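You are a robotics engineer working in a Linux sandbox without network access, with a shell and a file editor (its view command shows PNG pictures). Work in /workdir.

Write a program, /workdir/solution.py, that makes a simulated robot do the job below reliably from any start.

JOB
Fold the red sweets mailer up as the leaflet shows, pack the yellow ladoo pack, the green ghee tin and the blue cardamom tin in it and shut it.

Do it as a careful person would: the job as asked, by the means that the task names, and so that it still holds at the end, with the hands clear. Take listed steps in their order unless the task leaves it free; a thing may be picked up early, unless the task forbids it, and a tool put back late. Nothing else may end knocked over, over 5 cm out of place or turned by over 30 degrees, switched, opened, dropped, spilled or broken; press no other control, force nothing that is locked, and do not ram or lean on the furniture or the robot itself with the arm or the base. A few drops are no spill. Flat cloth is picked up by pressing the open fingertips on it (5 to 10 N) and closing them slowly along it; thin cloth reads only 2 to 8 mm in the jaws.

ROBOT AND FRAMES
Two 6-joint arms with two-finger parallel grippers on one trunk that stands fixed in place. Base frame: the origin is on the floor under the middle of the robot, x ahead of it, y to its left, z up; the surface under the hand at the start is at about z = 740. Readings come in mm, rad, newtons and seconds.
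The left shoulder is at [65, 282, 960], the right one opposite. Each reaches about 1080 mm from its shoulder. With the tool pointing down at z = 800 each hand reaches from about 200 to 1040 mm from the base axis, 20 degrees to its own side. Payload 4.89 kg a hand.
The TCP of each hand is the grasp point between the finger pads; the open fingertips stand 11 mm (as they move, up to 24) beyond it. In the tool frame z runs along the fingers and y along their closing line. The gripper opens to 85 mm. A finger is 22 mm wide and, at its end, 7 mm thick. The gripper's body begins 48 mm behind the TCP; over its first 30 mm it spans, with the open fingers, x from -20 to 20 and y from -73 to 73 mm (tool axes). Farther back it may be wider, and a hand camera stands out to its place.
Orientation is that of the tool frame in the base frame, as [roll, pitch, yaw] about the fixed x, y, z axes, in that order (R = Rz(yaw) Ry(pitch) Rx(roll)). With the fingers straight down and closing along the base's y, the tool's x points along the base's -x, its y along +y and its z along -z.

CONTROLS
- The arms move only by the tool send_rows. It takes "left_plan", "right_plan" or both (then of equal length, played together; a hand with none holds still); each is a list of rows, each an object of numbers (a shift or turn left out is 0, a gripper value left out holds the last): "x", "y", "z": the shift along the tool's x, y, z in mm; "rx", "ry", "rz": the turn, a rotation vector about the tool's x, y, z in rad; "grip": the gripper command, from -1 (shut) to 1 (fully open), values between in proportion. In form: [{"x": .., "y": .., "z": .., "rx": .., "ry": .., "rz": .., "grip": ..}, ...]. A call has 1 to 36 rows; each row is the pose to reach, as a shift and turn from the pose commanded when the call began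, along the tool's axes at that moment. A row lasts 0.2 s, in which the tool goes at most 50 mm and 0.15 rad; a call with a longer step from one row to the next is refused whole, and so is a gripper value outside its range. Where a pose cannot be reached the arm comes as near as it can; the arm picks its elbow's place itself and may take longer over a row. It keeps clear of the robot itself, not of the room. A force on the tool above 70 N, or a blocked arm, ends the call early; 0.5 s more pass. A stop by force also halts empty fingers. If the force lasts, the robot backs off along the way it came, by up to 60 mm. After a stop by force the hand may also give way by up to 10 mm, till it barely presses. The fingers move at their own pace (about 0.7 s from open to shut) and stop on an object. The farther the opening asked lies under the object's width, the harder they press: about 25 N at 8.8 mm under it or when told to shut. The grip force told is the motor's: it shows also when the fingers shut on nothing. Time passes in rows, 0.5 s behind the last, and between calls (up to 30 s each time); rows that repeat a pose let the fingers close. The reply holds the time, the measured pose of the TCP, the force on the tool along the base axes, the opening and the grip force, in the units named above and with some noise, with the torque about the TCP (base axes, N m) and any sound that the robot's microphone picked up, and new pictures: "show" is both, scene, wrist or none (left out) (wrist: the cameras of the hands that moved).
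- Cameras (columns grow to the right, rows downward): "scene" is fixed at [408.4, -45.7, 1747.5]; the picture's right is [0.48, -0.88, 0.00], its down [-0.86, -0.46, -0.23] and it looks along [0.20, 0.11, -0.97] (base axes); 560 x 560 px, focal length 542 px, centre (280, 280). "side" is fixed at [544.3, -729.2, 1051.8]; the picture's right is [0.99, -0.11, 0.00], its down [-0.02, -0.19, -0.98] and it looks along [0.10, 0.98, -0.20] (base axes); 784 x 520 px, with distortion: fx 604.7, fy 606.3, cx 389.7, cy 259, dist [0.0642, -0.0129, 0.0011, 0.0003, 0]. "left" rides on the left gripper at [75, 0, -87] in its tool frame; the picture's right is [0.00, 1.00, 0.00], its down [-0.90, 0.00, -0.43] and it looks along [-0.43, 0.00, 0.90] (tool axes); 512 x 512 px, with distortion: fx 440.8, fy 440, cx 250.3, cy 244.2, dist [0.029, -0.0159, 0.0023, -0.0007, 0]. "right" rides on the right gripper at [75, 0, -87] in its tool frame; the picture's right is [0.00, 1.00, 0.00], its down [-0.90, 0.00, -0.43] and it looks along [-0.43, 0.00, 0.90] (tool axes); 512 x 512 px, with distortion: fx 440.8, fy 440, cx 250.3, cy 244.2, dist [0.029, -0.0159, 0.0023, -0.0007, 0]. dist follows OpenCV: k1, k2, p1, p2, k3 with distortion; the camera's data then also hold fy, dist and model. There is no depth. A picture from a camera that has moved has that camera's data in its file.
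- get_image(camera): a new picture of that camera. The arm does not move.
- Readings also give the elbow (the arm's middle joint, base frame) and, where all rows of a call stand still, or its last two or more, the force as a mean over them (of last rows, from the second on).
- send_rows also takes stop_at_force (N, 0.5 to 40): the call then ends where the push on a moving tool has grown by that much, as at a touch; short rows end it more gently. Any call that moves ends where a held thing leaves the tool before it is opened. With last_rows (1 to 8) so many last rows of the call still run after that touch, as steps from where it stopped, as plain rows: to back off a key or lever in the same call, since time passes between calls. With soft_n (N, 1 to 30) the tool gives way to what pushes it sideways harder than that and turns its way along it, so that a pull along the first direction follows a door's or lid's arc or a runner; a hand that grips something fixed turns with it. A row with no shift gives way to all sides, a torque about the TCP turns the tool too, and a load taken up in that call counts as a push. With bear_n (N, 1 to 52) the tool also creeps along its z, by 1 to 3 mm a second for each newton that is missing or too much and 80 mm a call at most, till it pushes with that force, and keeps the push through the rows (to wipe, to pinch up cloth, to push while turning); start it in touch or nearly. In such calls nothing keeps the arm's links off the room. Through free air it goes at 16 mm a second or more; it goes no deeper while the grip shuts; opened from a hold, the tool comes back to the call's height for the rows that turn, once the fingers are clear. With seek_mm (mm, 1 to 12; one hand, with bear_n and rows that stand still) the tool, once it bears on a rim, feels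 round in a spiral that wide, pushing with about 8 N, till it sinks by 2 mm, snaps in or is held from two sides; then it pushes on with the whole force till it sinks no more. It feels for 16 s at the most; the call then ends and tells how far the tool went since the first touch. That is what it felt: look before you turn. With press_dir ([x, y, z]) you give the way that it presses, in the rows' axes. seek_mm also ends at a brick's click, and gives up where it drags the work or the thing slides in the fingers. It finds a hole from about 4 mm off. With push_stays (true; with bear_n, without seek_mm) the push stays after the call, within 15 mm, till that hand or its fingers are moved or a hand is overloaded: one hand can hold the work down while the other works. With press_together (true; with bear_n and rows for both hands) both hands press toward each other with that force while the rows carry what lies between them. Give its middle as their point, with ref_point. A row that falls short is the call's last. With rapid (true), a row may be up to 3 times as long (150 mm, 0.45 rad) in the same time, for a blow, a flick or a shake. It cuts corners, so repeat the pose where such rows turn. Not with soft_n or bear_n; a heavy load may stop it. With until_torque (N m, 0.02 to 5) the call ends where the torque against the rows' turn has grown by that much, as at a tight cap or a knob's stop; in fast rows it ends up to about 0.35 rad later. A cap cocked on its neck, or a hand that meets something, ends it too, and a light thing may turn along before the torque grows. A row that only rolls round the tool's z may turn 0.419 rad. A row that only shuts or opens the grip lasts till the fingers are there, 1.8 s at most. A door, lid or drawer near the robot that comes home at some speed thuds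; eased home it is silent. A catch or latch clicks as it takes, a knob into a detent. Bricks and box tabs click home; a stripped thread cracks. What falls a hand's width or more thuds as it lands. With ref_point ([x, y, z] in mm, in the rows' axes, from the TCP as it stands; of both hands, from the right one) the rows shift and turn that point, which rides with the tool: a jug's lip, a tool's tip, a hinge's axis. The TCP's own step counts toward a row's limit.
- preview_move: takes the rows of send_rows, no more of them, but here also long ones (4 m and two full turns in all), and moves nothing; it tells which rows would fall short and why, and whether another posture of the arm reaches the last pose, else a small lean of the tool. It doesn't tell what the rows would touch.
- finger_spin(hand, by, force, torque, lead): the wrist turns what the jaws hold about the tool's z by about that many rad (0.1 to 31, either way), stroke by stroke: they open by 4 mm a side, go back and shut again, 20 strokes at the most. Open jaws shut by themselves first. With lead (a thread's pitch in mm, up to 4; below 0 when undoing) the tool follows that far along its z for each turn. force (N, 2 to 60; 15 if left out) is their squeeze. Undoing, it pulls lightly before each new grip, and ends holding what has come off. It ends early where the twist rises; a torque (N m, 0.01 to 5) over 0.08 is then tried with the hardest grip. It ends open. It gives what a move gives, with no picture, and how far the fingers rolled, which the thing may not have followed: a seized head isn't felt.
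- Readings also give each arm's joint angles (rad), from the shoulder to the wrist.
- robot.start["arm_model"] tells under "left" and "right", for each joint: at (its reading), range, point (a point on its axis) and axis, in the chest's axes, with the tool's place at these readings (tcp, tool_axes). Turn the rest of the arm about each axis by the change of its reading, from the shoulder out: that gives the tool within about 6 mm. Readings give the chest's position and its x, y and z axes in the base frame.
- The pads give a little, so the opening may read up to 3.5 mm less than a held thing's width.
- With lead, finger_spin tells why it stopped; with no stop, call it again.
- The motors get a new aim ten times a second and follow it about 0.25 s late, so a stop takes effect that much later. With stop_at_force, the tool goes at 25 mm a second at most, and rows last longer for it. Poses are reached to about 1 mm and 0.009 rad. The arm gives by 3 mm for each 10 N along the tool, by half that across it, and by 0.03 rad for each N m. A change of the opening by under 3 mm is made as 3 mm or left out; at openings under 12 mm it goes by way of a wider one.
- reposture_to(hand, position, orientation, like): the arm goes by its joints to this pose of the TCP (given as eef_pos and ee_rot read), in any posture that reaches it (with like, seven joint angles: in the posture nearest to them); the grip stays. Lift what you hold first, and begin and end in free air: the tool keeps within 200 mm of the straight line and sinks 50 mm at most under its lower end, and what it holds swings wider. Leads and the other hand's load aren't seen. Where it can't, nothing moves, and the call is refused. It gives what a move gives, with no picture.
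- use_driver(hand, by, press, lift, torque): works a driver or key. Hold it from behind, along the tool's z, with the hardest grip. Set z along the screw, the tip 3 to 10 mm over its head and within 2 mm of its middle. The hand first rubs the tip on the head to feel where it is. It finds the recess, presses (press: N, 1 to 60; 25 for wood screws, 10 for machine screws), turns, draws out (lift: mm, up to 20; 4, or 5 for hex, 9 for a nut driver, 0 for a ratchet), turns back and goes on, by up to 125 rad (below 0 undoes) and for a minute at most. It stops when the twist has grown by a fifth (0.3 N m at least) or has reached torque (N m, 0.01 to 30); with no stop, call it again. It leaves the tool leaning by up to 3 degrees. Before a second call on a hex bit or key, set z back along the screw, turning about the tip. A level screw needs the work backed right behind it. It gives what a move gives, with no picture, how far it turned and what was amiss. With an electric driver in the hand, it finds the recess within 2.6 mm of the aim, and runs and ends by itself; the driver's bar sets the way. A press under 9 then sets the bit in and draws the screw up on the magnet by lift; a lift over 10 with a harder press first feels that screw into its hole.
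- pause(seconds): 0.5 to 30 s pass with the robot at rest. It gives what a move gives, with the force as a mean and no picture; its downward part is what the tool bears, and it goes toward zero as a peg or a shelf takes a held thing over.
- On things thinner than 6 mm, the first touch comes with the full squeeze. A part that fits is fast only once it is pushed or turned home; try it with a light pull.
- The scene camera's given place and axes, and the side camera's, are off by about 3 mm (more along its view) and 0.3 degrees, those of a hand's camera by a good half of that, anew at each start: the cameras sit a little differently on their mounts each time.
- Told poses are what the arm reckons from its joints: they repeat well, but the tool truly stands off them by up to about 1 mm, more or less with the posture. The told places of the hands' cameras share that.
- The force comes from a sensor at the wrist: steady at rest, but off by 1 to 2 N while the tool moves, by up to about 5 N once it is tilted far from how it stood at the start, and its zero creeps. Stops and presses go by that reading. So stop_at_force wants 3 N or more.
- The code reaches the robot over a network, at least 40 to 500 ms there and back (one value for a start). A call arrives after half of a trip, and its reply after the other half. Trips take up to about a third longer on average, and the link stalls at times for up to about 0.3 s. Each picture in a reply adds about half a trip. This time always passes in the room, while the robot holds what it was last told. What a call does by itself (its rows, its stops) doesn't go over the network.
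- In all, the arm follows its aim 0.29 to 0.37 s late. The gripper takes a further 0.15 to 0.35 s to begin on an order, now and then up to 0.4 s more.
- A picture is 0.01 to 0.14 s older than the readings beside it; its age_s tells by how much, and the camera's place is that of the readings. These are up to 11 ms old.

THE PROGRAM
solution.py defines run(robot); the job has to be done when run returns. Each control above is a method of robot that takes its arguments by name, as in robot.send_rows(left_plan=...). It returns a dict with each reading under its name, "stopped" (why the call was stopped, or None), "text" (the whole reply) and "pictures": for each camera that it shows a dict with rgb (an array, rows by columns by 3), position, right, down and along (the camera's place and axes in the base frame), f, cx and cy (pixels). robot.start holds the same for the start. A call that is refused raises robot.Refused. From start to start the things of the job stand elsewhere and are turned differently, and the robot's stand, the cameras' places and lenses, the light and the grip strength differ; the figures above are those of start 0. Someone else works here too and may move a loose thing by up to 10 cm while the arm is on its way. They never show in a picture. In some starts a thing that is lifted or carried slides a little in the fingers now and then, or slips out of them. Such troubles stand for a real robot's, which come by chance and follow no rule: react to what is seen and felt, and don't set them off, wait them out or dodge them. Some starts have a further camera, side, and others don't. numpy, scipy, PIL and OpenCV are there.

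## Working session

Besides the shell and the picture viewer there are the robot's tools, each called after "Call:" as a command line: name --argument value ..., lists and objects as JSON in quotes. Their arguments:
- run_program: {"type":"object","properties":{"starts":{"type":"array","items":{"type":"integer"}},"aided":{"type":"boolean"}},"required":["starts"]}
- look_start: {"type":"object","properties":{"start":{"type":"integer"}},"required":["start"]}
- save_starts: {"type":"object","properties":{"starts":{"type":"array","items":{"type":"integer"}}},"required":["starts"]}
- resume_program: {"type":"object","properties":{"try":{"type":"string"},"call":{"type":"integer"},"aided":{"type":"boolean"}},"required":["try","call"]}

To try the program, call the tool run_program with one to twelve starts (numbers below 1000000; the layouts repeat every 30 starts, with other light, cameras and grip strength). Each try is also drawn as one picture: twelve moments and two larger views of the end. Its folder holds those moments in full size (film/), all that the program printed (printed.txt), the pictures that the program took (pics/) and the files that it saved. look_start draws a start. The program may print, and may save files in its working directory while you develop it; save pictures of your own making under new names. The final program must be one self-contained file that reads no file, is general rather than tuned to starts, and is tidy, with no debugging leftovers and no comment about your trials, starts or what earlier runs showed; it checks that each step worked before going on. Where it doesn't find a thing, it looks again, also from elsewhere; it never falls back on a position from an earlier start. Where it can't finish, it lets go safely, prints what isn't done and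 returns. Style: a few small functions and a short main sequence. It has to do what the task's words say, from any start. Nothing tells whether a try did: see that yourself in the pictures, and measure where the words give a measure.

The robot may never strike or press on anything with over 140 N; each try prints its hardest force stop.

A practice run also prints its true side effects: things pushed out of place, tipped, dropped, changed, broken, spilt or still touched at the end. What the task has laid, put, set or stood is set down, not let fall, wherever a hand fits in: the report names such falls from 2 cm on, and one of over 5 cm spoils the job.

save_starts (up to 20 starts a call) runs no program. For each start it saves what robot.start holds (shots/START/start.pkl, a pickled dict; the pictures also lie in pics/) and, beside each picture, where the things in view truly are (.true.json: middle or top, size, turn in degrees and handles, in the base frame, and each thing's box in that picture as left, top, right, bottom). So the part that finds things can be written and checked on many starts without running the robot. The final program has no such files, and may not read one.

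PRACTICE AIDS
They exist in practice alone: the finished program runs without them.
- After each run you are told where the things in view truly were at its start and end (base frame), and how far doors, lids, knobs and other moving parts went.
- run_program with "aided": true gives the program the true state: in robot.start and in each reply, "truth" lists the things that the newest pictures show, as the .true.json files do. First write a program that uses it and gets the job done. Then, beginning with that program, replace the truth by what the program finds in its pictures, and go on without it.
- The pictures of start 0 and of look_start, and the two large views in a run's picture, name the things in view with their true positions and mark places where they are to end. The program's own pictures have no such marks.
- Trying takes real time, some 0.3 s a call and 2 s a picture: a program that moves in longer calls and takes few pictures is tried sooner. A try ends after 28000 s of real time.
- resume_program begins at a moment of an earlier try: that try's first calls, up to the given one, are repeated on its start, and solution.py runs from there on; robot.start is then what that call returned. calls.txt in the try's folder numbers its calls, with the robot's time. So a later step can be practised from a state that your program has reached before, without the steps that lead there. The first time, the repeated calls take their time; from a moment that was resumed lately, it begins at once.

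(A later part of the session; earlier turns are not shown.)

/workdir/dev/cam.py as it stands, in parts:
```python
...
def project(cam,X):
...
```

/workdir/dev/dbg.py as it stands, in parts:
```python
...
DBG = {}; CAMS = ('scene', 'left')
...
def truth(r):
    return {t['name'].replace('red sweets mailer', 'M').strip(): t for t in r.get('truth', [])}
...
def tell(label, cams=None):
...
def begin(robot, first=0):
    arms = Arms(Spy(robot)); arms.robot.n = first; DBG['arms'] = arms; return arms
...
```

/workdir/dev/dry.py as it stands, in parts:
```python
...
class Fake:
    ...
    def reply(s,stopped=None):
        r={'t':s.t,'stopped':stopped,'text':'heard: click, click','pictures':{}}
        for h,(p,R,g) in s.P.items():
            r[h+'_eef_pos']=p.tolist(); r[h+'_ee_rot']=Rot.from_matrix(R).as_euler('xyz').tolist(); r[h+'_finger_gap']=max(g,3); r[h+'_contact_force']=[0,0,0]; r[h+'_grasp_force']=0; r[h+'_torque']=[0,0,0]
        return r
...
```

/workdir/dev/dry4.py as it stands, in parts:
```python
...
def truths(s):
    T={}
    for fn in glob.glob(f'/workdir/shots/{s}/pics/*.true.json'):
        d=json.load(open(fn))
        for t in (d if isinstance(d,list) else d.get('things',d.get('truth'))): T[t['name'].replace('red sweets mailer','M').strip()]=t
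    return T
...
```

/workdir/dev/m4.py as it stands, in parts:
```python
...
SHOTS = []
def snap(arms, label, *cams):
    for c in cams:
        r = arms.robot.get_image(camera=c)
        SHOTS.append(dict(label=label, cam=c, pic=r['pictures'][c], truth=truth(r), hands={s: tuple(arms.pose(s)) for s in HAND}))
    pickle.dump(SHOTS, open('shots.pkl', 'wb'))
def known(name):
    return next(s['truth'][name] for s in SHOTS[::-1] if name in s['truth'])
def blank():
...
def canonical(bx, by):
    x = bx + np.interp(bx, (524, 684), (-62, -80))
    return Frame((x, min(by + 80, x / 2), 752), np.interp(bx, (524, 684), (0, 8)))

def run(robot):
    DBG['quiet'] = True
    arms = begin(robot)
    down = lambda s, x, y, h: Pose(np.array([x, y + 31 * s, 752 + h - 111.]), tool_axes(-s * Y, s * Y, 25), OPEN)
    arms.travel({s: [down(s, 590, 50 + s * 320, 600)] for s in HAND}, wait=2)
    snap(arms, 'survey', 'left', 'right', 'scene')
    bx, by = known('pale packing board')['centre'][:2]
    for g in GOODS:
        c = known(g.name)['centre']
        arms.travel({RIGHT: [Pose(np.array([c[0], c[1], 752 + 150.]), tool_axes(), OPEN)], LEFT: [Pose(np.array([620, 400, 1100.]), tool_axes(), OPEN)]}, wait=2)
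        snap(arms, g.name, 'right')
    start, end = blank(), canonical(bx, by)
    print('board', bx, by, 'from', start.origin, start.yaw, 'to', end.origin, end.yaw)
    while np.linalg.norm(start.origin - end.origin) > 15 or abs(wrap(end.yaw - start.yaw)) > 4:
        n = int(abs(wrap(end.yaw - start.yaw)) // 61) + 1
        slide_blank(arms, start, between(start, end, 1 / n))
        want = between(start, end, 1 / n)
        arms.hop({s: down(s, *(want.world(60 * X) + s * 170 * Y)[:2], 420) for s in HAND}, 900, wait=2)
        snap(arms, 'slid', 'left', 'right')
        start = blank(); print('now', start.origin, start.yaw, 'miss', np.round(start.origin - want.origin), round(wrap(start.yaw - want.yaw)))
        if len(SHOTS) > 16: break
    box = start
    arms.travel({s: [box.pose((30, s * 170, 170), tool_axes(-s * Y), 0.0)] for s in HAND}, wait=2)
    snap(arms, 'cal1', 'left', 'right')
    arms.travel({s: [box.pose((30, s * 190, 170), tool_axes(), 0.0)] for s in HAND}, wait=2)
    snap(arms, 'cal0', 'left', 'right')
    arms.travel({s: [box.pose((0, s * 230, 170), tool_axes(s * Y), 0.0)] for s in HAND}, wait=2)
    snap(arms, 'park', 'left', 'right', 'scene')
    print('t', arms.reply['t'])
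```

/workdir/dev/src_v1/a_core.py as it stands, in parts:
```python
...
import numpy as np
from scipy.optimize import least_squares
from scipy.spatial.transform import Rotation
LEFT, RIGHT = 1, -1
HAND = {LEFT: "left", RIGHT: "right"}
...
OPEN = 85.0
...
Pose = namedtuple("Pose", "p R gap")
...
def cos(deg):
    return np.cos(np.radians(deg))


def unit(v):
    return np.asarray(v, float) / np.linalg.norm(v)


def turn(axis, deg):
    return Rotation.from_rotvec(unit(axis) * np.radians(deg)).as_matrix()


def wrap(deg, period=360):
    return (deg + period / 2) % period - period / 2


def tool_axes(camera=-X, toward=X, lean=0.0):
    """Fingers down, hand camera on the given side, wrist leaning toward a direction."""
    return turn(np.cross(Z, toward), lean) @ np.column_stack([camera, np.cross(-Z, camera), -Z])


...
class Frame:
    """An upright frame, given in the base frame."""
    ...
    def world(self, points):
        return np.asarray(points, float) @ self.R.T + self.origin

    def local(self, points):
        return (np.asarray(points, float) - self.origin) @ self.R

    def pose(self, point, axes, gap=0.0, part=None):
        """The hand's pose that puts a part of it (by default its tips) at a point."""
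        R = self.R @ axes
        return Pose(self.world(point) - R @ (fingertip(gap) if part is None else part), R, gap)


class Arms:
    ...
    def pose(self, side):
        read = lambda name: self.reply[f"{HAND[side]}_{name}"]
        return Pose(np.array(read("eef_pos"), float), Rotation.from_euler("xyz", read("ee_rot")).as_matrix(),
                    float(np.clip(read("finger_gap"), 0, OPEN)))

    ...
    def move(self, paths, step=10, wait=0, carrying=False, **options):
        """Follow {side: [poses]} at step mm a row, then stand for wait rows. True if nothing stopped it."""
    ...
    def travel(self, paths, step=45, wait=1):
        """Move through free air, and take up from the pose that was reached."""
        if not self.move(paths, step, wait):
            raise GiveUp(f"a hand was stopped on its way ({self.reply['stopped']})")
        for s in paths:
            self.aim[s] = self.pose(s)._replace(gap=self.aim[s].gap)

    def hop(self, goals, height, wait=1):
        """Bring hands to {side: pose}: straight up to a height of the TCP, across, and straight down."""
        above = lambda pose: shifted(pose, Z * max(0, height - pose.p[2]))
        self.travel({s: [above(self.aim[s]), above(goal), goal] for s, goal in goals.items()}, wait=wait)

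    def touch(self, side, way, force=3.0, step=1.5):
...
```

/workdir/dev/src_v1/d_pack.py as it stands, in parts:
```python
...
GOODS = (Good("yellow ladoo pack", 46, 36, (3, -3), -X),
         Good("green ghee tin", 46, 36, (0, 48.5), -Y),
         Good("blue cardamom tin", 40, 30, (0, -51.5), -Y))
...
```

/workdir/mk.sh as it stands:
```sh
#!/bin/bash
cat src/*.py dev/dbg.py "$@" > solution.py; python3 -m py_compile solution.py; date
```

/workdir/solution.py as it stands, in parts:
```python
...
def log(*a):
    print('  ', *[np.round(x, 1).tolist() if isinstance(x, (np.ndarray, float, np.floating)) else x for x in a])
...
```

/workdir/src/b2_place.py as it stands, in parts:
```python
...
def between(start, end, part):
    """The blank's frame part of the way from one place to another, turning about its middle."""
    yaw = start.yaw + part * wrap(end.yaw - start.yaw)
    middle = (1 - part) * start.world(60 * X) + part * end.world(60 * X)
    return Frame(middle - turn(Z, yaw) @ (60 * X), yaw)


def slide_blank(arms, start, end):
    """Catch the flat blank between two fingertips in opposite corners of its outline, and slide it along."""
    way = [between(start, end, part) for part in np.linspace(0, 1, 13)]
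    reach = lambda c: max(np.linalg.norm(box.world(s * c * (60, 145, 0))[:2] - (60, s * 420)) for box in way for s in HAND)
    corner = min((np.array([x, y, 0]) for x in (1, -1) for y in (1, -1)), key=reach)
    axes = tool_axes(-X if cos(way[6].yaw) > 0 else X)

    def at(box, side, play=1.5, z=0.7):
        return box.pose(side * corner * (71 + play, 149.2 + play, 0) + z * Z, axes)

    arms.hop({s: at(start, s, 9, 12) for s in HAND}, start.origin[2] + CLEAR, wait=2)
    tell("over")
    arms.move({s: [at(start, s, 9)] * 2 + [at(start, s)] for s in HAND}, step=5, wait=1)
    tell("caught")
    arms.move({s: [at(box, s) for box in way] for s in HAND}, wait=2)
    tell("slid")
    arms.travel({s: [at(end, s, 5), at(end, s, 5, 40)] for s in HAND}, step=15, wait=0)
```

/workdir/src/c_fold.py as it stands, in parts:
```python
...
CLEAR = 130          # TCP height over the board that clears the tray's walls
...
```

```bash
cd /workdir && cat > dev/crops.py <<'E'
import pickle,numpy as np,sys,cv2
sys.path.insert(0,'/workdir')
from dev.cam import project
from dev.dry4 import truths
from PIL import Image
W=np.zeros((3*128,12*128,3),'u1')
for i,s in enumerate((1,3,5,7,8,10,11,14,15,21,25,28)):
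    p=pickle.load(open(f'runs/042_start{s}/shots.pkl','rb'))[1]['pic']; T=truths(s)
    for j,n in enumerate(('yellow ladoo pack','green ghee tin','blue cardamom tin')):
        u,v=project(p,np.array(T[n]['centre'])); w=(100,64,64)[j]
        W[j*128:j*128+128,i*128:i*128+128]=cv2.resize(cv2.getRectSubPix(p['rgb'],(w,w),(float(u),float(v))),(128,128),interpolation=cv2.INTER_CUBIC)
Image.fromarray(W).save('v/a.png')
E
python3 dev/crops.py
```

```text
(no output)
```

View /workdir/v/a.png

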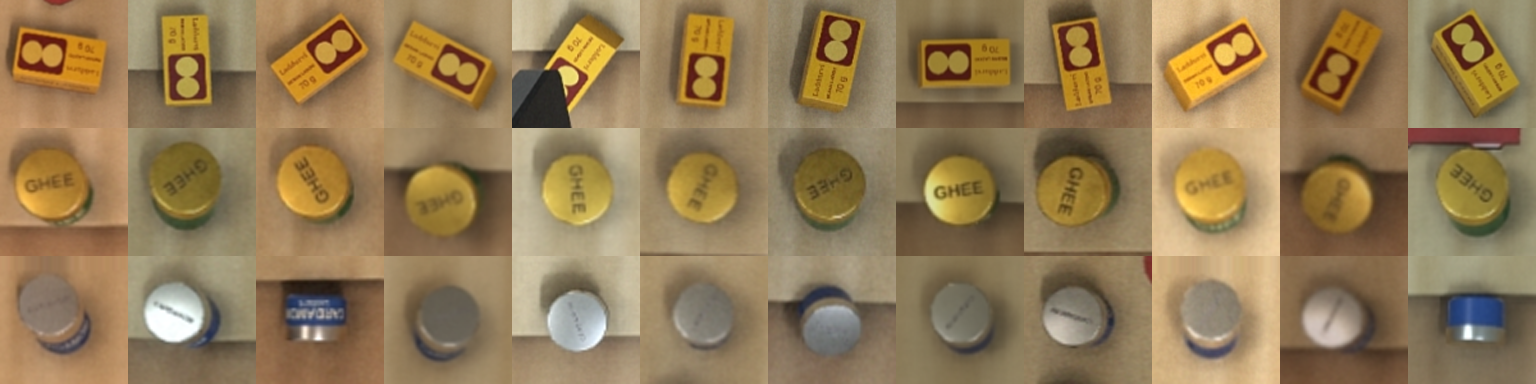

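```bash
cd /workdir && cat > src/b1_see.py <<'E'


# ---------------------------------------------------------------- seeing

TABLE, BOARD = 740.0, 752.0      # heights of their tops
BOARD_HALF = np.array([220, 340])
RED, YELLOW = -0.22, 0.42        # limits on View.green
GRID = np.stack(np.broadcast_arrays(*np.ix_(np.arange(100, 1150, 3.0), np.arange(-600, 750, 3.0)), BOARD), -1)
# The left half of the flat blank's outline, from the front wall round to the tuck flap.
BLANK = np.array([(-122, 0), (-122, 91), (-117, 91), (-117, 120), (-103, 144.5), (-60, 144.5), (-60, 156), (-55.5, 163),
                  (-53, 223.3), (53, 223.3), (55.5, 163), (60, 156), (60, 144.5), (103, 144.5), (117, 120), (120, 88),
                  (129, 98), (147, 117), (172, 135), (210, 135), (229, 82), (237, 82), (237, 76.5), (272, 76.5),
                  (286, 71), (291.5, 57), (291.5, 0)])


def outline(corners, height, sides=(1, -1)):
    """Points along one half of an outline and its mirror image: rows of X, Y, height and outward normal."""
    rows = [(*(a + (b - a) * t), height, *unit((a[1] - b[1], b[0] - a[0])))
            for a, b in zip(corners, corners[1:]) for n in [np.linalg.norm(b - a)] for t in np.arange(2, n - 1, 3) / n]
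    return np.vstack([np.array(rows) * (1, s, 1, 1, s) for s in sides])


FLAT = outline(BLANK, 3)
SIDE_FLAPS = outline(BLANK[7:11], 3)
TRAY = outline(np.array([(-60.5, 16), (-60.5, 94.7), (55, 94.7)]), 65)


class View:
    """A picture of a hand's camera, as two colour contrasts that don't depend on brightness."""

    def __init__(self, picture, mount):
        self.picture, self.mount = picture, mount
        r, g, b = np.log(cv2.GaussianBlur(picture["rgb"].astype("f4"), (0, 0), 0.8) + 3).transpose(2, 0, 1)
        self.green, self.warm, self.tint = 2 * g - r - b, r - b, r - g
        self.clear = np.ones(g.shape, bool)
        self.clear[295:, :135] = self.clear[295:, 375:] = False     # the open fingers
        red = (self.green < RED).astype("u1")
        self.to_edge = np.where(red, 0.5 - cv2.distanceTransform(red, cv2.DIST_L2, 0),
                                cv2.distanceTransform(1 - red, cv2.DIST_L2, 0) - 0.5)

    def pixels(self, points):
        cam = self.picture
        ray = (points - cam["position"]) @ np.array([cam["right"], cam["down"], cam["along"]]).T
        ray = ray + self.mount[:3] + np.cross(self.mount[3:] / 1000, ray)
        x, y = ray[..., 0] / ray[..., 2], ray[..., 1] / ray[..., 2]
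        k1, k2, p1, p2, k3 = cam["dist"]
        r2 = np.minimum(x * x + y * y, 1)
        gain = 1 + r2 * (k1 + r2 * (k2 + r2 * k3))
        x, y = x * gain + 2 * p1 * x * y + p2 * (r2 + 2 * x * x), y * gain + p1 * (r2 + 2 * y * y) + 2 * p2 * x * y
        return np.stack([cam["f"] * x + cam["cx"], cam["fy"] * y + cam["cy"]], -1)

    def at(self, image, points, outside=0.0):
        """The values of an image of this view where it shows some points."""
        u, v = np.moveaxis(self.pixels(points), -1, 0)
        return map_coordinates(np.where(self.clear, image, outside).astype(float), [v, u], order=1, cval=outside)


def best_match(chart, corners, yaws):
    """The frame at which a polygon best parts a chart over GRID into positive inside and negative outside."""
    best = -np.inf, None
    for yaw in yaws:
        turned = corners @ turn(Z, yaw)[:2, :2].T / 3
        low = np.floor(turned.min(0)) - 6
        shape = np.zeros((turned.max(0) - low + 7).astype(int), "u1")
        cv2.fillPoly(shape, [np.round(turned - low).astype(int)[:, ::-1]], 1)
        band = np.ones((11, 11), "u1")
        model = 2.0 * shape - cv2.dilate(shape, band) - cv2.erode(shape, band)
        score = cv2.matchTemplate(chart.astype("f4"), (model / abs(model).sum()).astype("f4"), cv2.TM_CCORR)
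        spot = np.unravel_index(score.argmax(), score.shape)
        best = max(best, (score.max(), Frame(GRID[tuple((spot - low).astype(int))], yaw)), key=lambda b: b[0])
    return best


def find_blank(views):
    chart = np.sign(sum(v.at(np.sign(RED - v.green), GRID) for v in views))
    score, box = best_match(chart, np.vstack([BLANK, BLANK[::-1] * (1, -1)]), range(-180, 180, 3))
    log("blank", score * 100)
    return fit_mailer(views, box, FLAT) if score > 0.5 else None


def find_board(views):
    """The board is the paler one of the two woods."""
    chart = 0
    for v in views:
        wood = v.at((v.green > -0.1) & (v.green < 0.33) & (v.warm > 0.15), GRID) > 0.99
        tint = v.at(v.tint, GRID) * wood
        around = cv2.blur(tint, (21, 21)) / (cv2.blur(1.0 * wood, (21, 21)) + 1e-6)
        chart = chart + np.clip((around - tint) * wood * 25, -1, 1)
    score, board = best_match(chart, BOARD_HALF * [(1, 1), (1, -1), (-1, -1), (-1, 1)], range(-12, 13))
    log("board", score * 100)
    return board if score > 0.1 else None


def fit_mailer(views, guess, edges, mounts=()):
    """Fit the mailer's frame to the borders of red in some views; None if too little of it fits.

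    The cameras' mounts that are given are corrected too."""
    def misses(values):
        box = Frame((*values[:2], BOARD), values[2])
        for k, mount in enumerate(mounts):
            mount[:] = values[3 + 6 * k:9 + 6 * k]
        return np.concatenate([v.at(v.to_edge, box.world(p)) for v, p in zip(views, points)] + [values[3:] / 2])

    points, normals = [], []
    for v in views:
        facing = ((guess.local(v.picture["position"])[:2] - edges[:, :2]) * edges[:, 3:]).sum(1) > 0
        rim = np.column_stack([edges[:, :2], np.where(facing, 0, edges[:, 2])])
        shown = v.at(v.clear, guess.world(rim)) > 0.5
        points.append(rim[shown])
        normals.append(edges[shown, 3:])
    values = np.concatenate([(*guess.origin[:2], guess.yaw), *mounts])
    for scale in (6, 2, 1):
        values = least_squares(misses, values, loss="arctan", f_scale=scale, diff_step=None).x
    normals = np.vstack(normals)
    fits = abs(misses(values)[:len(normals)]) < 1.5
    log("fit", fits.mean() * 100, (normals[fits] ** 2).sum(0), float(np.median(misses(values)[:len(normals)][fits]) * 10))
    return Frame((*values[:2], BOARD), values[2]) if fits.mean() > 0.4 and (normals[fits] ** 2).sum(0).min() > 15 else None
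E
sed -i 's/^from scipy.optimize import least_squares/from scipy.ndimage import map_coordinates\nfrom scipy.optimize import least_squares/' src/a_core.py
./mk.sh dev/m4.py; cat > dev/tv1.py <<'E'
import pickle,numpy as np,sys,time
sys.path.insert(0,'/workdir')
import solution as S
from dev.dry4 import truths
L=[]
S.log=lambda *a:L.append(' '.join(str(np.round(x,0).tolist()) if not isinstance(x,str) else x for x in a))
for s in (1,3,5,7,8,10,11,14,15,21,25,28):
    sh=pickle.load(open(f'runs/042_start{s}/shots.pkl','rb')); T=truths(s); L.clear(); t=time.time()
    V=[S.View(x['pic'],np.zeros(6)) for x in sh[:2]]
    b=S.find_blank(V); B=S.find_board(V)
    m=T['M']; p=T['pale packing board']
    print(s,np.round(b.origin[:2]-m['centre'][:2],1),round(S.wrap(b.yaw-m['yaw']-90),1),'B',B.origin[:2]-p['centre'][:2],B.yaw-p['yaw']-90,L,round(time.time()-t,1))
E
python3 dev/tv1.py
```

```text
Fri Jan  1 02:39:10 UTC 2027
1 [1.3 3.4] -0.0 B [-1.  0.] 0.0 ['blank 90.0', 'fit 90.0 [308.0, 194.0] 1.0', 'board 63.0'] 0.4
3 [1.1 1.8] 0.1 B [-1.  3.] -1.0 ['blank 87.0', 'fit 87.0 [271.0, 218.0] -5.0', 'board 56.0'] 0.4
5 [3.1 2.4] 0.5 B [1. 2.] 0.0 ['blank 88.0', 'fit 74.0 [215.0, 202.0] -1.0', 'board 66.0'] 0.4
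7 [-0.2 -0.7] -0.3 B [-1. -3.] 0.0 ['blank 84.0', 'fit 69.0 [229.0, 155.0] -5.0', 'board 62.0'] 0.4
8 [ 0.8 -0.2] 0.5 B [2. 0.] 0.0 ['blank 89.0', 'fit 80.0 [264.0, 179.0] -1.0', 'board 63.0'] 0.4
10 [2.3 0.1] -0.2 B [ 0. -1.] 0.0 ['blank 89.0', 'fit 78.0 [255.0, 188.0] -0.0', 'board 67.0'] 0.4
11 [ 1.1 -0.6] 0.1 B [ 0. -2.] 0.0 ['blank 85.0', 'fit 90.0 [272.0, 237.0] -1.0', 'board 65.0'] 0.4
14 [2.8 1.4] 0.3 B [ 4. -1.] 0.0 ['blank 90.0', 'fit 96.0 [326.0, 227.0] 1.0', 'board 63.0'] 0.3
15 [-5.6  1. ] -0.3 B [-1.  0.] 0.0 ['blank 86.0', 'fit 76.0 [287.0, 139.0] -4.0', 'board 56.0'] 0.4
21 [-1.8  1.7] -0.6 B [-1. -2.] 0.0 ['blank 83.0', 'fit 97.0 [264.0, 212.0] -1.0', 'board 64.0'] 0.4
25 [-3.2 -0.4] 0.2 B [-2. -1.] 0.0 ['blank 90.0', 'fit 81.0 [257.0, 217.0] -5.0', 'board 60.0'] 0.4
28 [-1.3 -1.1] -0.3 B [-1. -3.] 0.0 ['blank 89.0', 'fit 83.0 [249.0, 212.0] -5.0', 'board 63.0'] 0.4
```

```bash
cd /workdir && python3 - <<'E'
p='dev/m4.py'; s=open(p).read()
a=s.index("def run(robot):")
s=s[:a]+'''def run(robot):
    DBG['quiet'] = True
    arms = begin(robot)
    down = lambda s, x, y, h: Pose(np.array([x, y + 31 * s, 752 + h - 111.]), tool_axes(-s * Y, s * Y, 25), OPEN)
    views = lambda n: [View(x['pic'], np.zeros(6)) for x in SHOTS[-n:]]
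    arms.travel({s: [down(s, 590, 50 + s * 190, 580)] for s in HAND}, wait=2)
    snap(arms, 'survey', 'left', 'right')
    start, board = find_blank(views(2)), find_board(views(2))
    bx, by = board.origin[:2]
    arms.travel({LEFT: [down(LEFT, 590, 400, 500)]}, wait=0)
    for g in GOODS:
        c = known(g.name)['centre']
        for off in ((60, -90, 170), (0, 0, 110)):
            arms.travel({RIGHT: [Pose(np.array([c[0], c[1], 752.]) + off, tool_axes(), OPEN)]}, wait=2)
            snap(arms, g.name, 'right')
    end = canonical(bx, by)
    print('board', bx, by, 'from', start.origin, start.yaw, 'to', end.origin, end.yaw)
    for _ in range(4):
        if np.linalg.norm(start.origin - end.origin) < 15 and abs(wrap(end.yaw - start.yaw)) < 4: break
        n = int(abs(wrap(end.yaw - start.yaw)) // 61) + 1
        want = between(start, end, 1 / n)
        slide_blank(arms, start, want)
        arms.hop({s: down(s, *(want.world(60 * X) + s * 150 * Y)[:2], 420) for s in HAND}, 900, wait=2)
        snap(arms, 'slid', 'left', 'right')
        start = find_blank(views(2)); print('now', start.origin, start.yaw, 'miss', np.round(start.origin - want.origin), round(wrap(start.yaw - want.yaw)))
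    box = start
    arms.travel({s: [box.pose((30, s * 170, 170), tool_axes(-s * Y), OPEN)] for s in HAND}, wait=2)
    snap(arms, 'cal1', 'left', 'right')
    arms.travel({s: [box.pose((0, s * 150, 170), tool_axes(), OPEN)] for s in HAND}, wait=2)
    snap(arms, 'cal0', 'left', 'right')
    arms.travel({s: [box.pose((0, s * 230, 170), tool_axes(s * Y), OPEN)] for s in HAND}, wait=2)
    snap(arms, 'park', 'left', 'right')
    print('t', arms.reply['t'])
'''
s=s.replace("def known(name):\n    return next(s['truth'][name] for s in SHOTS[::-1] if name in s['truth'])","def known(name):\n    return next(t[name] for t in [s['truth'] for s in SHOTS[::-1]] + [truth(DBG['arms'].robot.start)] if name in t)")
open(p,'w').write(s)
E
./mk.sh dev/m4.py
```

```text
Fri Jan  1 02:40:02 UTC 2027
```

Call:
run_program --starts '[14]' --aided true

```text
start 14: the program ran to its end; ended at 106 s after 53 calls; force stops 0; side effects: none; picture: runs/043_start14/film.png
truly, at the start (base frame, mm): red sweets mailer middle [620.0, 177.0, 753.0], turned 23.0 degrees; yellow ladoo pack middle [698.0, -202.0, 770.0], turned -179.0 degrees; red sweets mailer inside top [618.0, 181.0, 755.0], turned 23.0 degrees; green ghee tin middle [500.0, -234.0, 770.0], turned 7.0 degrees; blue cardamom tin middle [505.0, -78.0, 767.0], turned -129.0 degrees; red sweets mailer back wall middle [584.0, 260.0, 753.0], turned to -0.0 degrees (shut 90.0, open 0.0); red sweets mailer right back ear middle [691.0, 305.0, 753.0], turned to 0.0 degrees (shut 90.0, open 0.0); red sweets mailer right outer wall middle [735.0, 227.0, 753.0], turned to 0.0 degrees (shut 90.0, open 0.0); red sweets mailer front wall middle [656.0, 94.0, 753.0], turned to 0.0 degrees (shut 90.0, open 0.0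); red sweets mailer lid middle [549.0, 342.0, 753.0], turned to 0.0 degrees (shut 90.0, open 0.0); pale packing board middle [624.0, 100.0, 746.0], turned -90.0 degrees; red sweets mailer left back ear middle [478.0, 213.0, 753.0], turned to 0.0 degrees (shut 90.0, open 0.0); red sweets mailer left outer wall middle [505.0, 127.0, 753.0], turned to 0.0 degrees (shut 90.0, open 0.0); red sweets mailer right wall top middle [767.0, 240.0, 753.0], turned to -0.0 degrees (shut 90.0, open 0.0); red sweets mailer right lid wing middle [645.0, 384.0, 753.0], turned to 0.0 degrees (shut 90.0, open 0.0); red sweets mailer right front ear middle [762.0, 141.0, 753.0], turned to -0.0 degrees (shut 90.0, open 0.0)
truly, at the end (base frame, mm): red sweets mailer middle [551.0, 174.0, 753.0], turned -83.0 degrees; yellow ladoo pack middle [698.0, -202.0, 770.0], turned -179.0 degrees; red sweets mailer inside top [555.0, 175.0, 755.0], turned -83.0 degrees; green ghee tin middle [500.0, -234.0, 770.0], turned 7.0 degrees; blue cardamom tin middle [505.0, -78.0, 767.0], turned -129.0 degrees; red sweets mailer left inner wall middle [527.0, 367.0, 754.0], turned to 0.0 degrees (shut 90.0, open 0.0); red sweets mailer right inner wall middle [575.0, -19.0, 754.0], turned to 0.0 degrees (shut 90.0, open 0.0); red sweets mailer left wall top middle [532.0, 333.0, 753.0], turned to 0.0 degrees (shut 90.0, open 0.0); red sweets mailer right wall top middle [571.0, 15.0, 754.0], turned to 0.0 degrees (shut 90.0, open 0.0); red sweets mailer left outer wall middle [536.0, 298.0, 753.0], turned to -0.0 degrees (shut 90.0, open 0.0); red sweets mailer right outer wall middle [567.0, 50.0, 754.0], turned to 0.1 degrees (shut 90.0, open 0.0); red sweets mailer left back ear middle [625.0,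 300.0, 753.0], turned to 0.0 degrees (shut 90.0, open 0.0); red sweets mailer right back ear middle [654.0, 70.0, 754.0], turned to 0.1 degrees (shut 90.0, open 0.0); red sweets mailer left front ear middle [448.0, 278.0, 754.0], turned to 0.0 degrees (shut 90.0, open 0.0); red sweets mailer right front ear middle [477.0, 48.0, 753.0], turned to 0.0 degrees (shut 90.0, open 0.0); pale packing board middle [624.0, 100.0, 746.0], turned -90.0 degrees
truly, parts that move: red sweets mailer back wall turns from 90 (shut) to 0 (open) degrees: -0 at the start, -0 to -0 on the way, -0 at the end; red sweets mailer right back ear turns from 90 (shut) to 0 (open) degrees: 0 at the start, 0 to 0.1 on the way, 0.1 at the end; red sweets mailer right outer wall turns from 90 (shut) to 0 (open) degrees: 0 at the start, 0 to 0.1 on the way, 0.1 at the end; red sweets mailer front wall turns from 90 (shut) to 0 (open) degrees: 0 at the start, 0 to 0 on the way, 0 at the end; red sweets mailer lid turns from 90 (shut) to 0 (open) degrees: 0 at the start, 0 to 0 on the way, 0 at the end; red sweets mailer left back ear turns from 90 (shut) to 0 (open) degrees: 0 at the start, 0 to 0.1 on the way, 0 at the end; red sweets mailer left outer wall turns from 90 (shut) to 0 (open) degrees: 0 at the start, 0 to 0 on the way, -0 at the end; red sweets mailer right wall top turns from 90 (shut) to 0 (open) degrees: -0 at the start, -0 to -0 on the way, 0 at the end
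   blank 87.0999984741211
   fit 93.4 [420.2, 269.8] 1.2
   board 59.29999923706055
board 628.0 99.0 from [622.82706168 177.97026009 752.        ] 113.31940256963662 to [554.3 179.  752. ] 5.2
[17] over
[18] caught
[19] slid
   blank 87.5
   fit 74.2 [259.3, 240.7] -3.7
now [577.58010614 158.40031573 752.        ] 59.64994156229295 miss [2. 1. 0.] 0
[24] over
[25] caught
[26] slid
   blank 84.5
   fit 72.4 [321.2, 184.8] -4.5
now [559.26661252 166.86553916 752.        ] 28.391253331959373 miss [  5. -12.   0.] 23
[31] over
[32] caught
[33] slid
   blank 86.4000015258789
   fit 67.7 [280.4, 154.6] -4.4
now [559.59304521 167.47986206 752.        ] 12.526582200714502 miss [  5. -12.   0.] 7
[38] over
[39] caught
[40] slid
   blank 84.0999984741211
   fit 65.1 [285.2, 137.8] -5.1
now [554.01151783 173.95645238 752.        ] 6.79941053198254 miss [-0. -5.  0.] 2
t 106.1
```

```bash
cd /workdir && ls runs/043_start14/film; sed -n 15,42p runs/043_start14/calls.txt | cut -c1-150
```

```text
00_0s.png
01_11s.png
02_17s.png
03_33s.png
04_40s.png
05_55s.png
06_61s.png
07_73s.png
08_78s.png
09_90s.png
10_96s.png
11_106s.png
15 19.4 s send_rows
16 19.5 s get_image
17 24.5 s send_rows
18 26.9 s send_rows
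19 33.0 s send_rows
20 34.6 s send_rows
21 40.1 s send_rows
22 40.2 s get_image
23 40.4 s get_image
24 46.5 s send_rows
25 48.8 s send_rows
26 55.0 s send_rows
27 56.5 s send_rows
28 60.9 s send_rows
29 61.0 s get_image
30 61.2 s get_image
31 66.4 s send_rows
32 68.8 s send_rows
33 72.6 s send_rows
34 74.1 s send_rows
35 78.5 s send_rows
36 78.6 s get_image
37 78.8 s get_image
38 83.8 s send_rows
39 86.1 s send_rows
40 89.8 s send_rows
41 91.4 s send_rows
42 95.7 s send_rows
```

View /workdir/runs/043_start14/film.png

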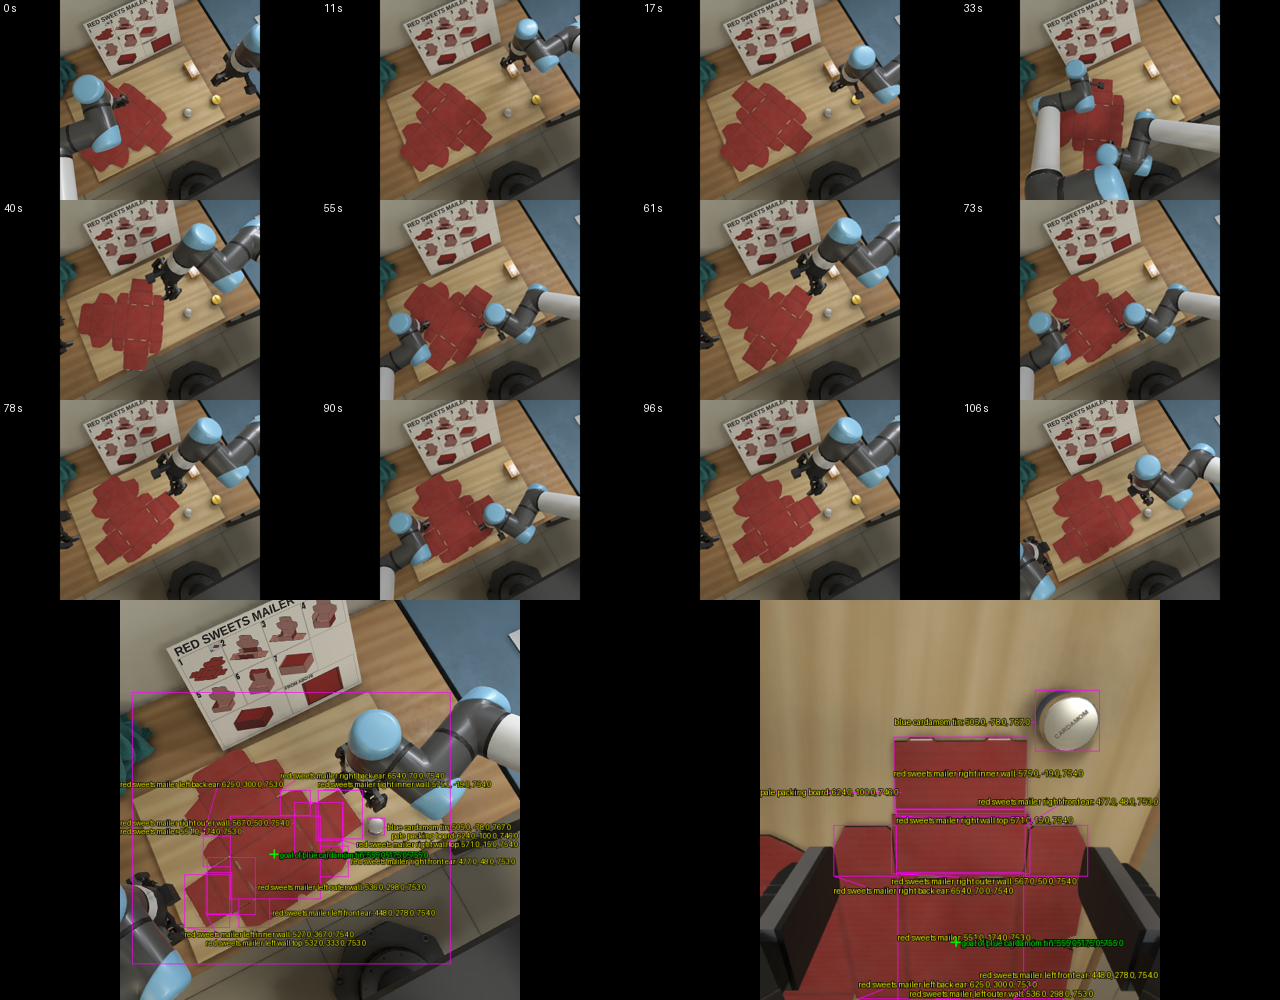

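```bash
cd /workdir && python3 - <<'E'
p='src/b2_place.py'; s=open(p).read()
old=s[s.index("    reach = lambda"):s.index("    axes = tool_axes(-X if")]
new='''
    def awkwardness(corner):
        reach = max(np.linalg.norm(box.world(s * corner * (71, 149, 0))[:2] - (60, s * 420)) for box in way for s in HAND)
        pushes_on_ears = corner[0] * corner[1] * wrap(end.yaw - start.yaw) < -5
        return reach + 1000 * (reach > 905) + 300 * pushes_on_ears

    corner = min((np.array([x, y, 0]) for x in (1, -1) for y in (1, -1)), key=awkwardness)
    log("corner", corner, awkwardness(corner))
'''
s=s.replace(old,new).replace("z=0.7","z=0.3")
open(p,'w').write(s)
E
./mk.sh dev/m4.py; cat > dev/dry5.py <<'E'
import sys; sys.path.insert(0,'/workdir')
import numpy as np, solution as S, pickle
from dev import dry
from dev.dry4 import truths
for s in range(30):
    T=truths(s); m=T['M']; start=S.Frame((*m['centre'][:2],752),m['yaw']+90)
    bx,by=T['pale packing board']['centre'][:2] if 'pale packing board' in T else start.origin[:2]+(83,-75)
    end=S.canonical(bx,by)
    def fn(robot,start=start):
        arms=S.begin(robot); down = lambda s, x, y, h: S.Pose(np.array([x, y + 31 * s, 752 + h - 111.]), S.tool_axes(-s * S.Y, s * S.Y, 25), 85)
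        arms.travel({s: [down(s, 590, 50 + s * 190, 580)] for s in S.HAND})
        S.log=lambda *a:print('   ',s,*a,round(start.yaw))
        for _ in range(4):
            if np.linalg.norm(start.origin - end.origin) < 15 and abs(S.wrap(end.yaw - start.yaw)) < 4: break
            n = int(abs(S.wrap(end.yaw - start.yaw)) // 61) + 1
            want = S.between(start, end, 1 / n); S.slide_blank(arms,start,want); start=want
            arms.hop({s: down(s, *(want.world(60 * S.X) + s * 150 * S.Y)[:2], 420) for s in S.HAND}, 900, wait=2)
    r=dry.dry(bx,by,0,0,0,fn,show=False)
    if r: print(s,r)
E
python3 dev/dry5.py | awk '{$1=$1};1' | cut -c1-110
```

```text
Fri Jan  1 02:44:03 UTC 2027
0 corner [1 1 0] 694.3933410963413 1
1 corner [1 1 0] 725.7008051911158 -60
1 corner [1 1 0] 649.6365135073855 -29
3 corner [1 1 0] 612.7172673594264 -17
4 corner [1 1 0] 527.1014410362644 -1
5 corner [1 1 0] 529.5904077681166 0
6 corner [-1 1 0] 714.052691817633 11
7 corner [-1 1 0] 789.2484986698335 17
8 corner [1 1 0] 510.10783173756505 0
9 corner [1 1 0] 587.5153889236178 0
10 corner [1 1 0] 663.287403672241 -39
11 corner [1 1 0] 635.1157703353579 -1
12 corner [1 1 0] 600.4681506957717 0
13 corner [-1 1 0] 727.7920916147563 9
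14 corner [ 1 -1 0] 732.0052435880874 113
14 corner [ 1 -1 0] 846.5247914524513 59
14 {'': ['Rq6=-299', 'arms=-72(w2/w2)'], 'slide_blank': ['Rq6=-299', 'arms=-12(fore/fore)']}
15 corner [1 1 0] 741.812087506957 267
15 corner [1 1 0] 641.5387854717833 314
15 {'': ['Lq6=-271'], 'slide_blank': ['Lq6=-271']}
16 corner [1 1 0] 674.0956676610099 -22
17 corner [1 1 0] 600.4681506957717 -15
18 corner [1 1 0] 554.352312568973 -1
21 corner [ 1 -1 0] 886.41728427043 55
21 {'': ['Rfar=16', 'arms=-66(w2/w3)'], 'slide_blank': ['arms=-11(fore/fore)']}
22 corner [1 1 0] 538.26584844676 -1
23 corner [1 1 0] 648.4572150626357 0
25 corner [1 1 0] 610.1310532594609 0
26 corner [1 1 0] 551.6514131858719 0
27 corner [1 1 0] 663.0806953418629 0
28 corner [1 1 0] 631.7007086348635 0
29 corner [-1 1 0] 804.1021676238303 30
```

```bash
cd /workdir && python3 - <<'E'
p='src/b2_place.py'; s=open(p).read()
old=s[s.index("    def awkwardness"):s.index("    corner = min(")]
new='''    def awkwardness(corner):
        left, right = (np.array([box.world(s * corner * (71, 149, 0))[:2] for box in way]) for s in HAND)
        reach = np.linalg.norm([left - (60, 420), right - (60, -420)], axis=2).max()
        crossed = (right - left)[:, 1].max() > 60
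        pushes_on_ears = corner[0] * corner[1] * wrap(end.yaw - start.yaw) < -5
        return reach + 2000 * crossed + 1000 * (reach > 905) + 300 * pushes_on_ears

'''
s=s.replace(old,new)
open(p,'w').write(s)
p='src/a_core.py'; s=open(p).read()
s=s.replace('''        self.travel({s: [above(self.aim[s]), above(goal), goal] for s, goal in goals.items()}, wait=wait)
''','''        heading = lambda pose: np.degrees(np.arctan2(-pose.R[1, 0], -pose.R[0, 0]))
        paths = {s: [above(self.aim[s]), above(goal), goal] for s, goal in goals.items()}
        if any(abs(heading(a) - heading(b)) > 150 for a, b, _ in paths.values()):    # roll away from the wrist's limit
            paths = {s: [a, Pose((a.p + b.p) / 2, tool_axes(), b.gap), b, c] for s, (a, b, c) in paths.items()}
        self.travel(paths, wait=wait)
''')
open(p,'w').write(s)
E
./mk.sh dev/m4.py; python3 dev/dry5.py | awk '{$1=$1};1' | cut -c1-140 | grep -E "^(14|15|21|29|1) |\{"
```

```text
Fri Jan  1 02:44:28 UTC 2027
1 corner [1 1 0] 725.7008051911158 -60
1 corner [1 1 0] 649.6365135073855 -29
14 corner [ 1 -1 0] 732.0052435880874 113
14 corner [-1 1 0] 879.4395325970005 59
14 {'slide_blank': ['Rfar=16']}
15 corner [-1 1 0] 980.336909974076 267
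15 corner [1 1 0] 641.5387854717832 314
21 corner [1 1 0] 1165.8922065821384 55
29 corner [-1 1 0] 804.1021676238303 30
```

```bash
cd /workdir && cat > src/b2_place.py <<'E'


# ---------------------------------------------------------------- laying the blank square

SHOULDER = {s: np.array([60, s * 420]) for s in HAND}


def between(start, end, part):
    """The blank's frame part of the way from one place to another, turning about its middle."""
    yaw = start.yaw + part * wrap(end.yaw - start.yaw)
    middle = (1 - part) * start.world(60 * X) + part * end.world(60 * X)
    return Frame(middle - turn(Z, yaw) @ (60 * X), yaw)


def plan_stroke(start, end):
    """Choose how far to slide the blank in one go, and in which corner of its outline the left fingertip goes."""
    def worth(stroke):
        way, corner = stroke
        tips = {s: np.array([box.world(s * corner * (71, 149, 0))[:2] for box in way]) for s in HAND}
        reach = max(np.linalg.norm(tips[s] - SHOULDER[s], axis=1).max() for s in HAND)
        apart = min(np.linalg.norm(tips[s] + t * (SHOULDER[s] - tips[s]) - tips[-s], axis=1).min()
                    for s in HAND for t in np.linspace(0, 1, 20))
        swing = way[-1].yaw - start.yaw
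        on_ears = corner[0] * corner[1] * swing < -5      # the tips would only glance along the ears' ends
        part = (abs(swing) + np.linalg.norm(way[-1].origin - start.origin)) / 100
        return part * (0.3 if on_ears else 1) - reach / 1e4 - max(0, reach - 905, 110 - apart, abs(swing) - 65)

    ways = [[between(start, end, p) for p in np.linspace(0, part, 13)] for part in (1, 0.75, 0.5, 0.35, 0.2)]
    return max(((way, np.array([x, y, 0])) for way in ways for x in (1, -1) for y in (1, -1)), key=worth)


def slide_blank(arms, start, end):
    """Catch the flat blank between two fingertips in opposite corners of its outline, and slide it toward a place."""
    way, corner = plan_stroke(start, end)
    log("corner", corner, way[0].yaw, way[-1].yaw)
    axes = tool_axes(-X if cos(way[6].yaw) > 0 else X)

    def at(box, side, play=1.5, z=0.3):
        return box.pose(side * corner * (71 + play, 149.2 + play, 0) + z * Z, axes)

    arms.hop({s: at(start, s, 9, 12) for s in HAND}, BOARD + CLEAR, wait=2)
    arms.move({s: [at(start, s, 9)] * 2 + [at(start, s)] for s in HAND}, step=5, wait=1)
    tell("caught")
    arms.move({s: [at(box, s) for box in way] for s in HAND}, wait=2)
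    tell("slid")
    arms.travel({s: [at(way[-1], s, 5), at(way[-1], s, 5, 40)] for s in HAND}, step=15, wait=0)
    return way[-1]
E
python3 - <<'E'
p='dev/m4.py'; s=open(p).read()
s=s.replace("""        n = int(abs(wrap(end.yaw - start.yaw)) // 61) + 1
        want = between(start, end, 1 / n)
        slide_blank(arms, start, want)
""","""        want = slide_blank(arms, start, end)
""").replace("for _ in range(4):","for _ in range(5):").replace("""    arms.travel({s: [box.pose((30, s * 170, 170), tool_axes(-s * Y), OPEN)] for s in HAND}, wait=2)""","""    arms.hop({s: box.pose((30, s * 170, 170), tool_axes(-s * Y), OPEN) for s in HAND}, 900, wait=2)""")
open(p,'w').write(s)
p='dev/dry5.py'; s=open(p).read()
s=s.replace("""            n = int(abs(S.wrap(end.yaw - start.yaw)) // 61) + 1
            want = S.between(start, end, 1 / n); S.slide_blank(arms,start,want); start=want
""","""            start=want=S.slide_blank(arms,start,end)
""").replace("print('   ',s,*a,round(start.yaw))","print('   ',s,a[1],round(a[2]),round(a[3]))")
open(p,'w').write(s)
E
./mk.sh dev/m4.py; python3 dev/dry5.py | awk '{$1=$1};1' | cut -c1-140 | grep -E "^(14|15|21|29|1|7|10) |\{"
```

```text
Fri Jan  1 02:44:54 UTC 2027
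1 [-1 1 0] -60 1
7 [-1 1 0] 17 3
10 [1 1 0] -39 3
14 [ 1 -1 0] 113 75
14 [1 1 0] 75 23
14 [-1 1 0] 23 5
15 [-1 -1 0] 267 314
15 [1 1 0] 314 360
21 [1 1 0] 55 8
29 [-1 1 0] 30 5
```

```bash
cd /workdir && sed -i 's/110 - apart/70 - apart/' src/b2_place.py && ./mk.sh dev/m4.py; python3 dev/dry5.py | awk '{$1=$1};1' | cut -c1-140 | grep -E "^(14|15|21|29|1|7|10) |\{"
```

```text
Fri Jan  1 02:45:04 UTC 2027
1 [1 1 0] -60 1
7 [-1 1 0] 17 3
10 [1 1 0] -39 3
14 [ 1 -1 0] 113 59
14 [-1 1 0] 59 5
14 {'slide_blank': ['Rfar=16']}
15 [-1 -1 0] 267 314
15 [1 1 0] 314 360
21 [1 1 0] 55 8
29 [-1 1 0] 30 5
```

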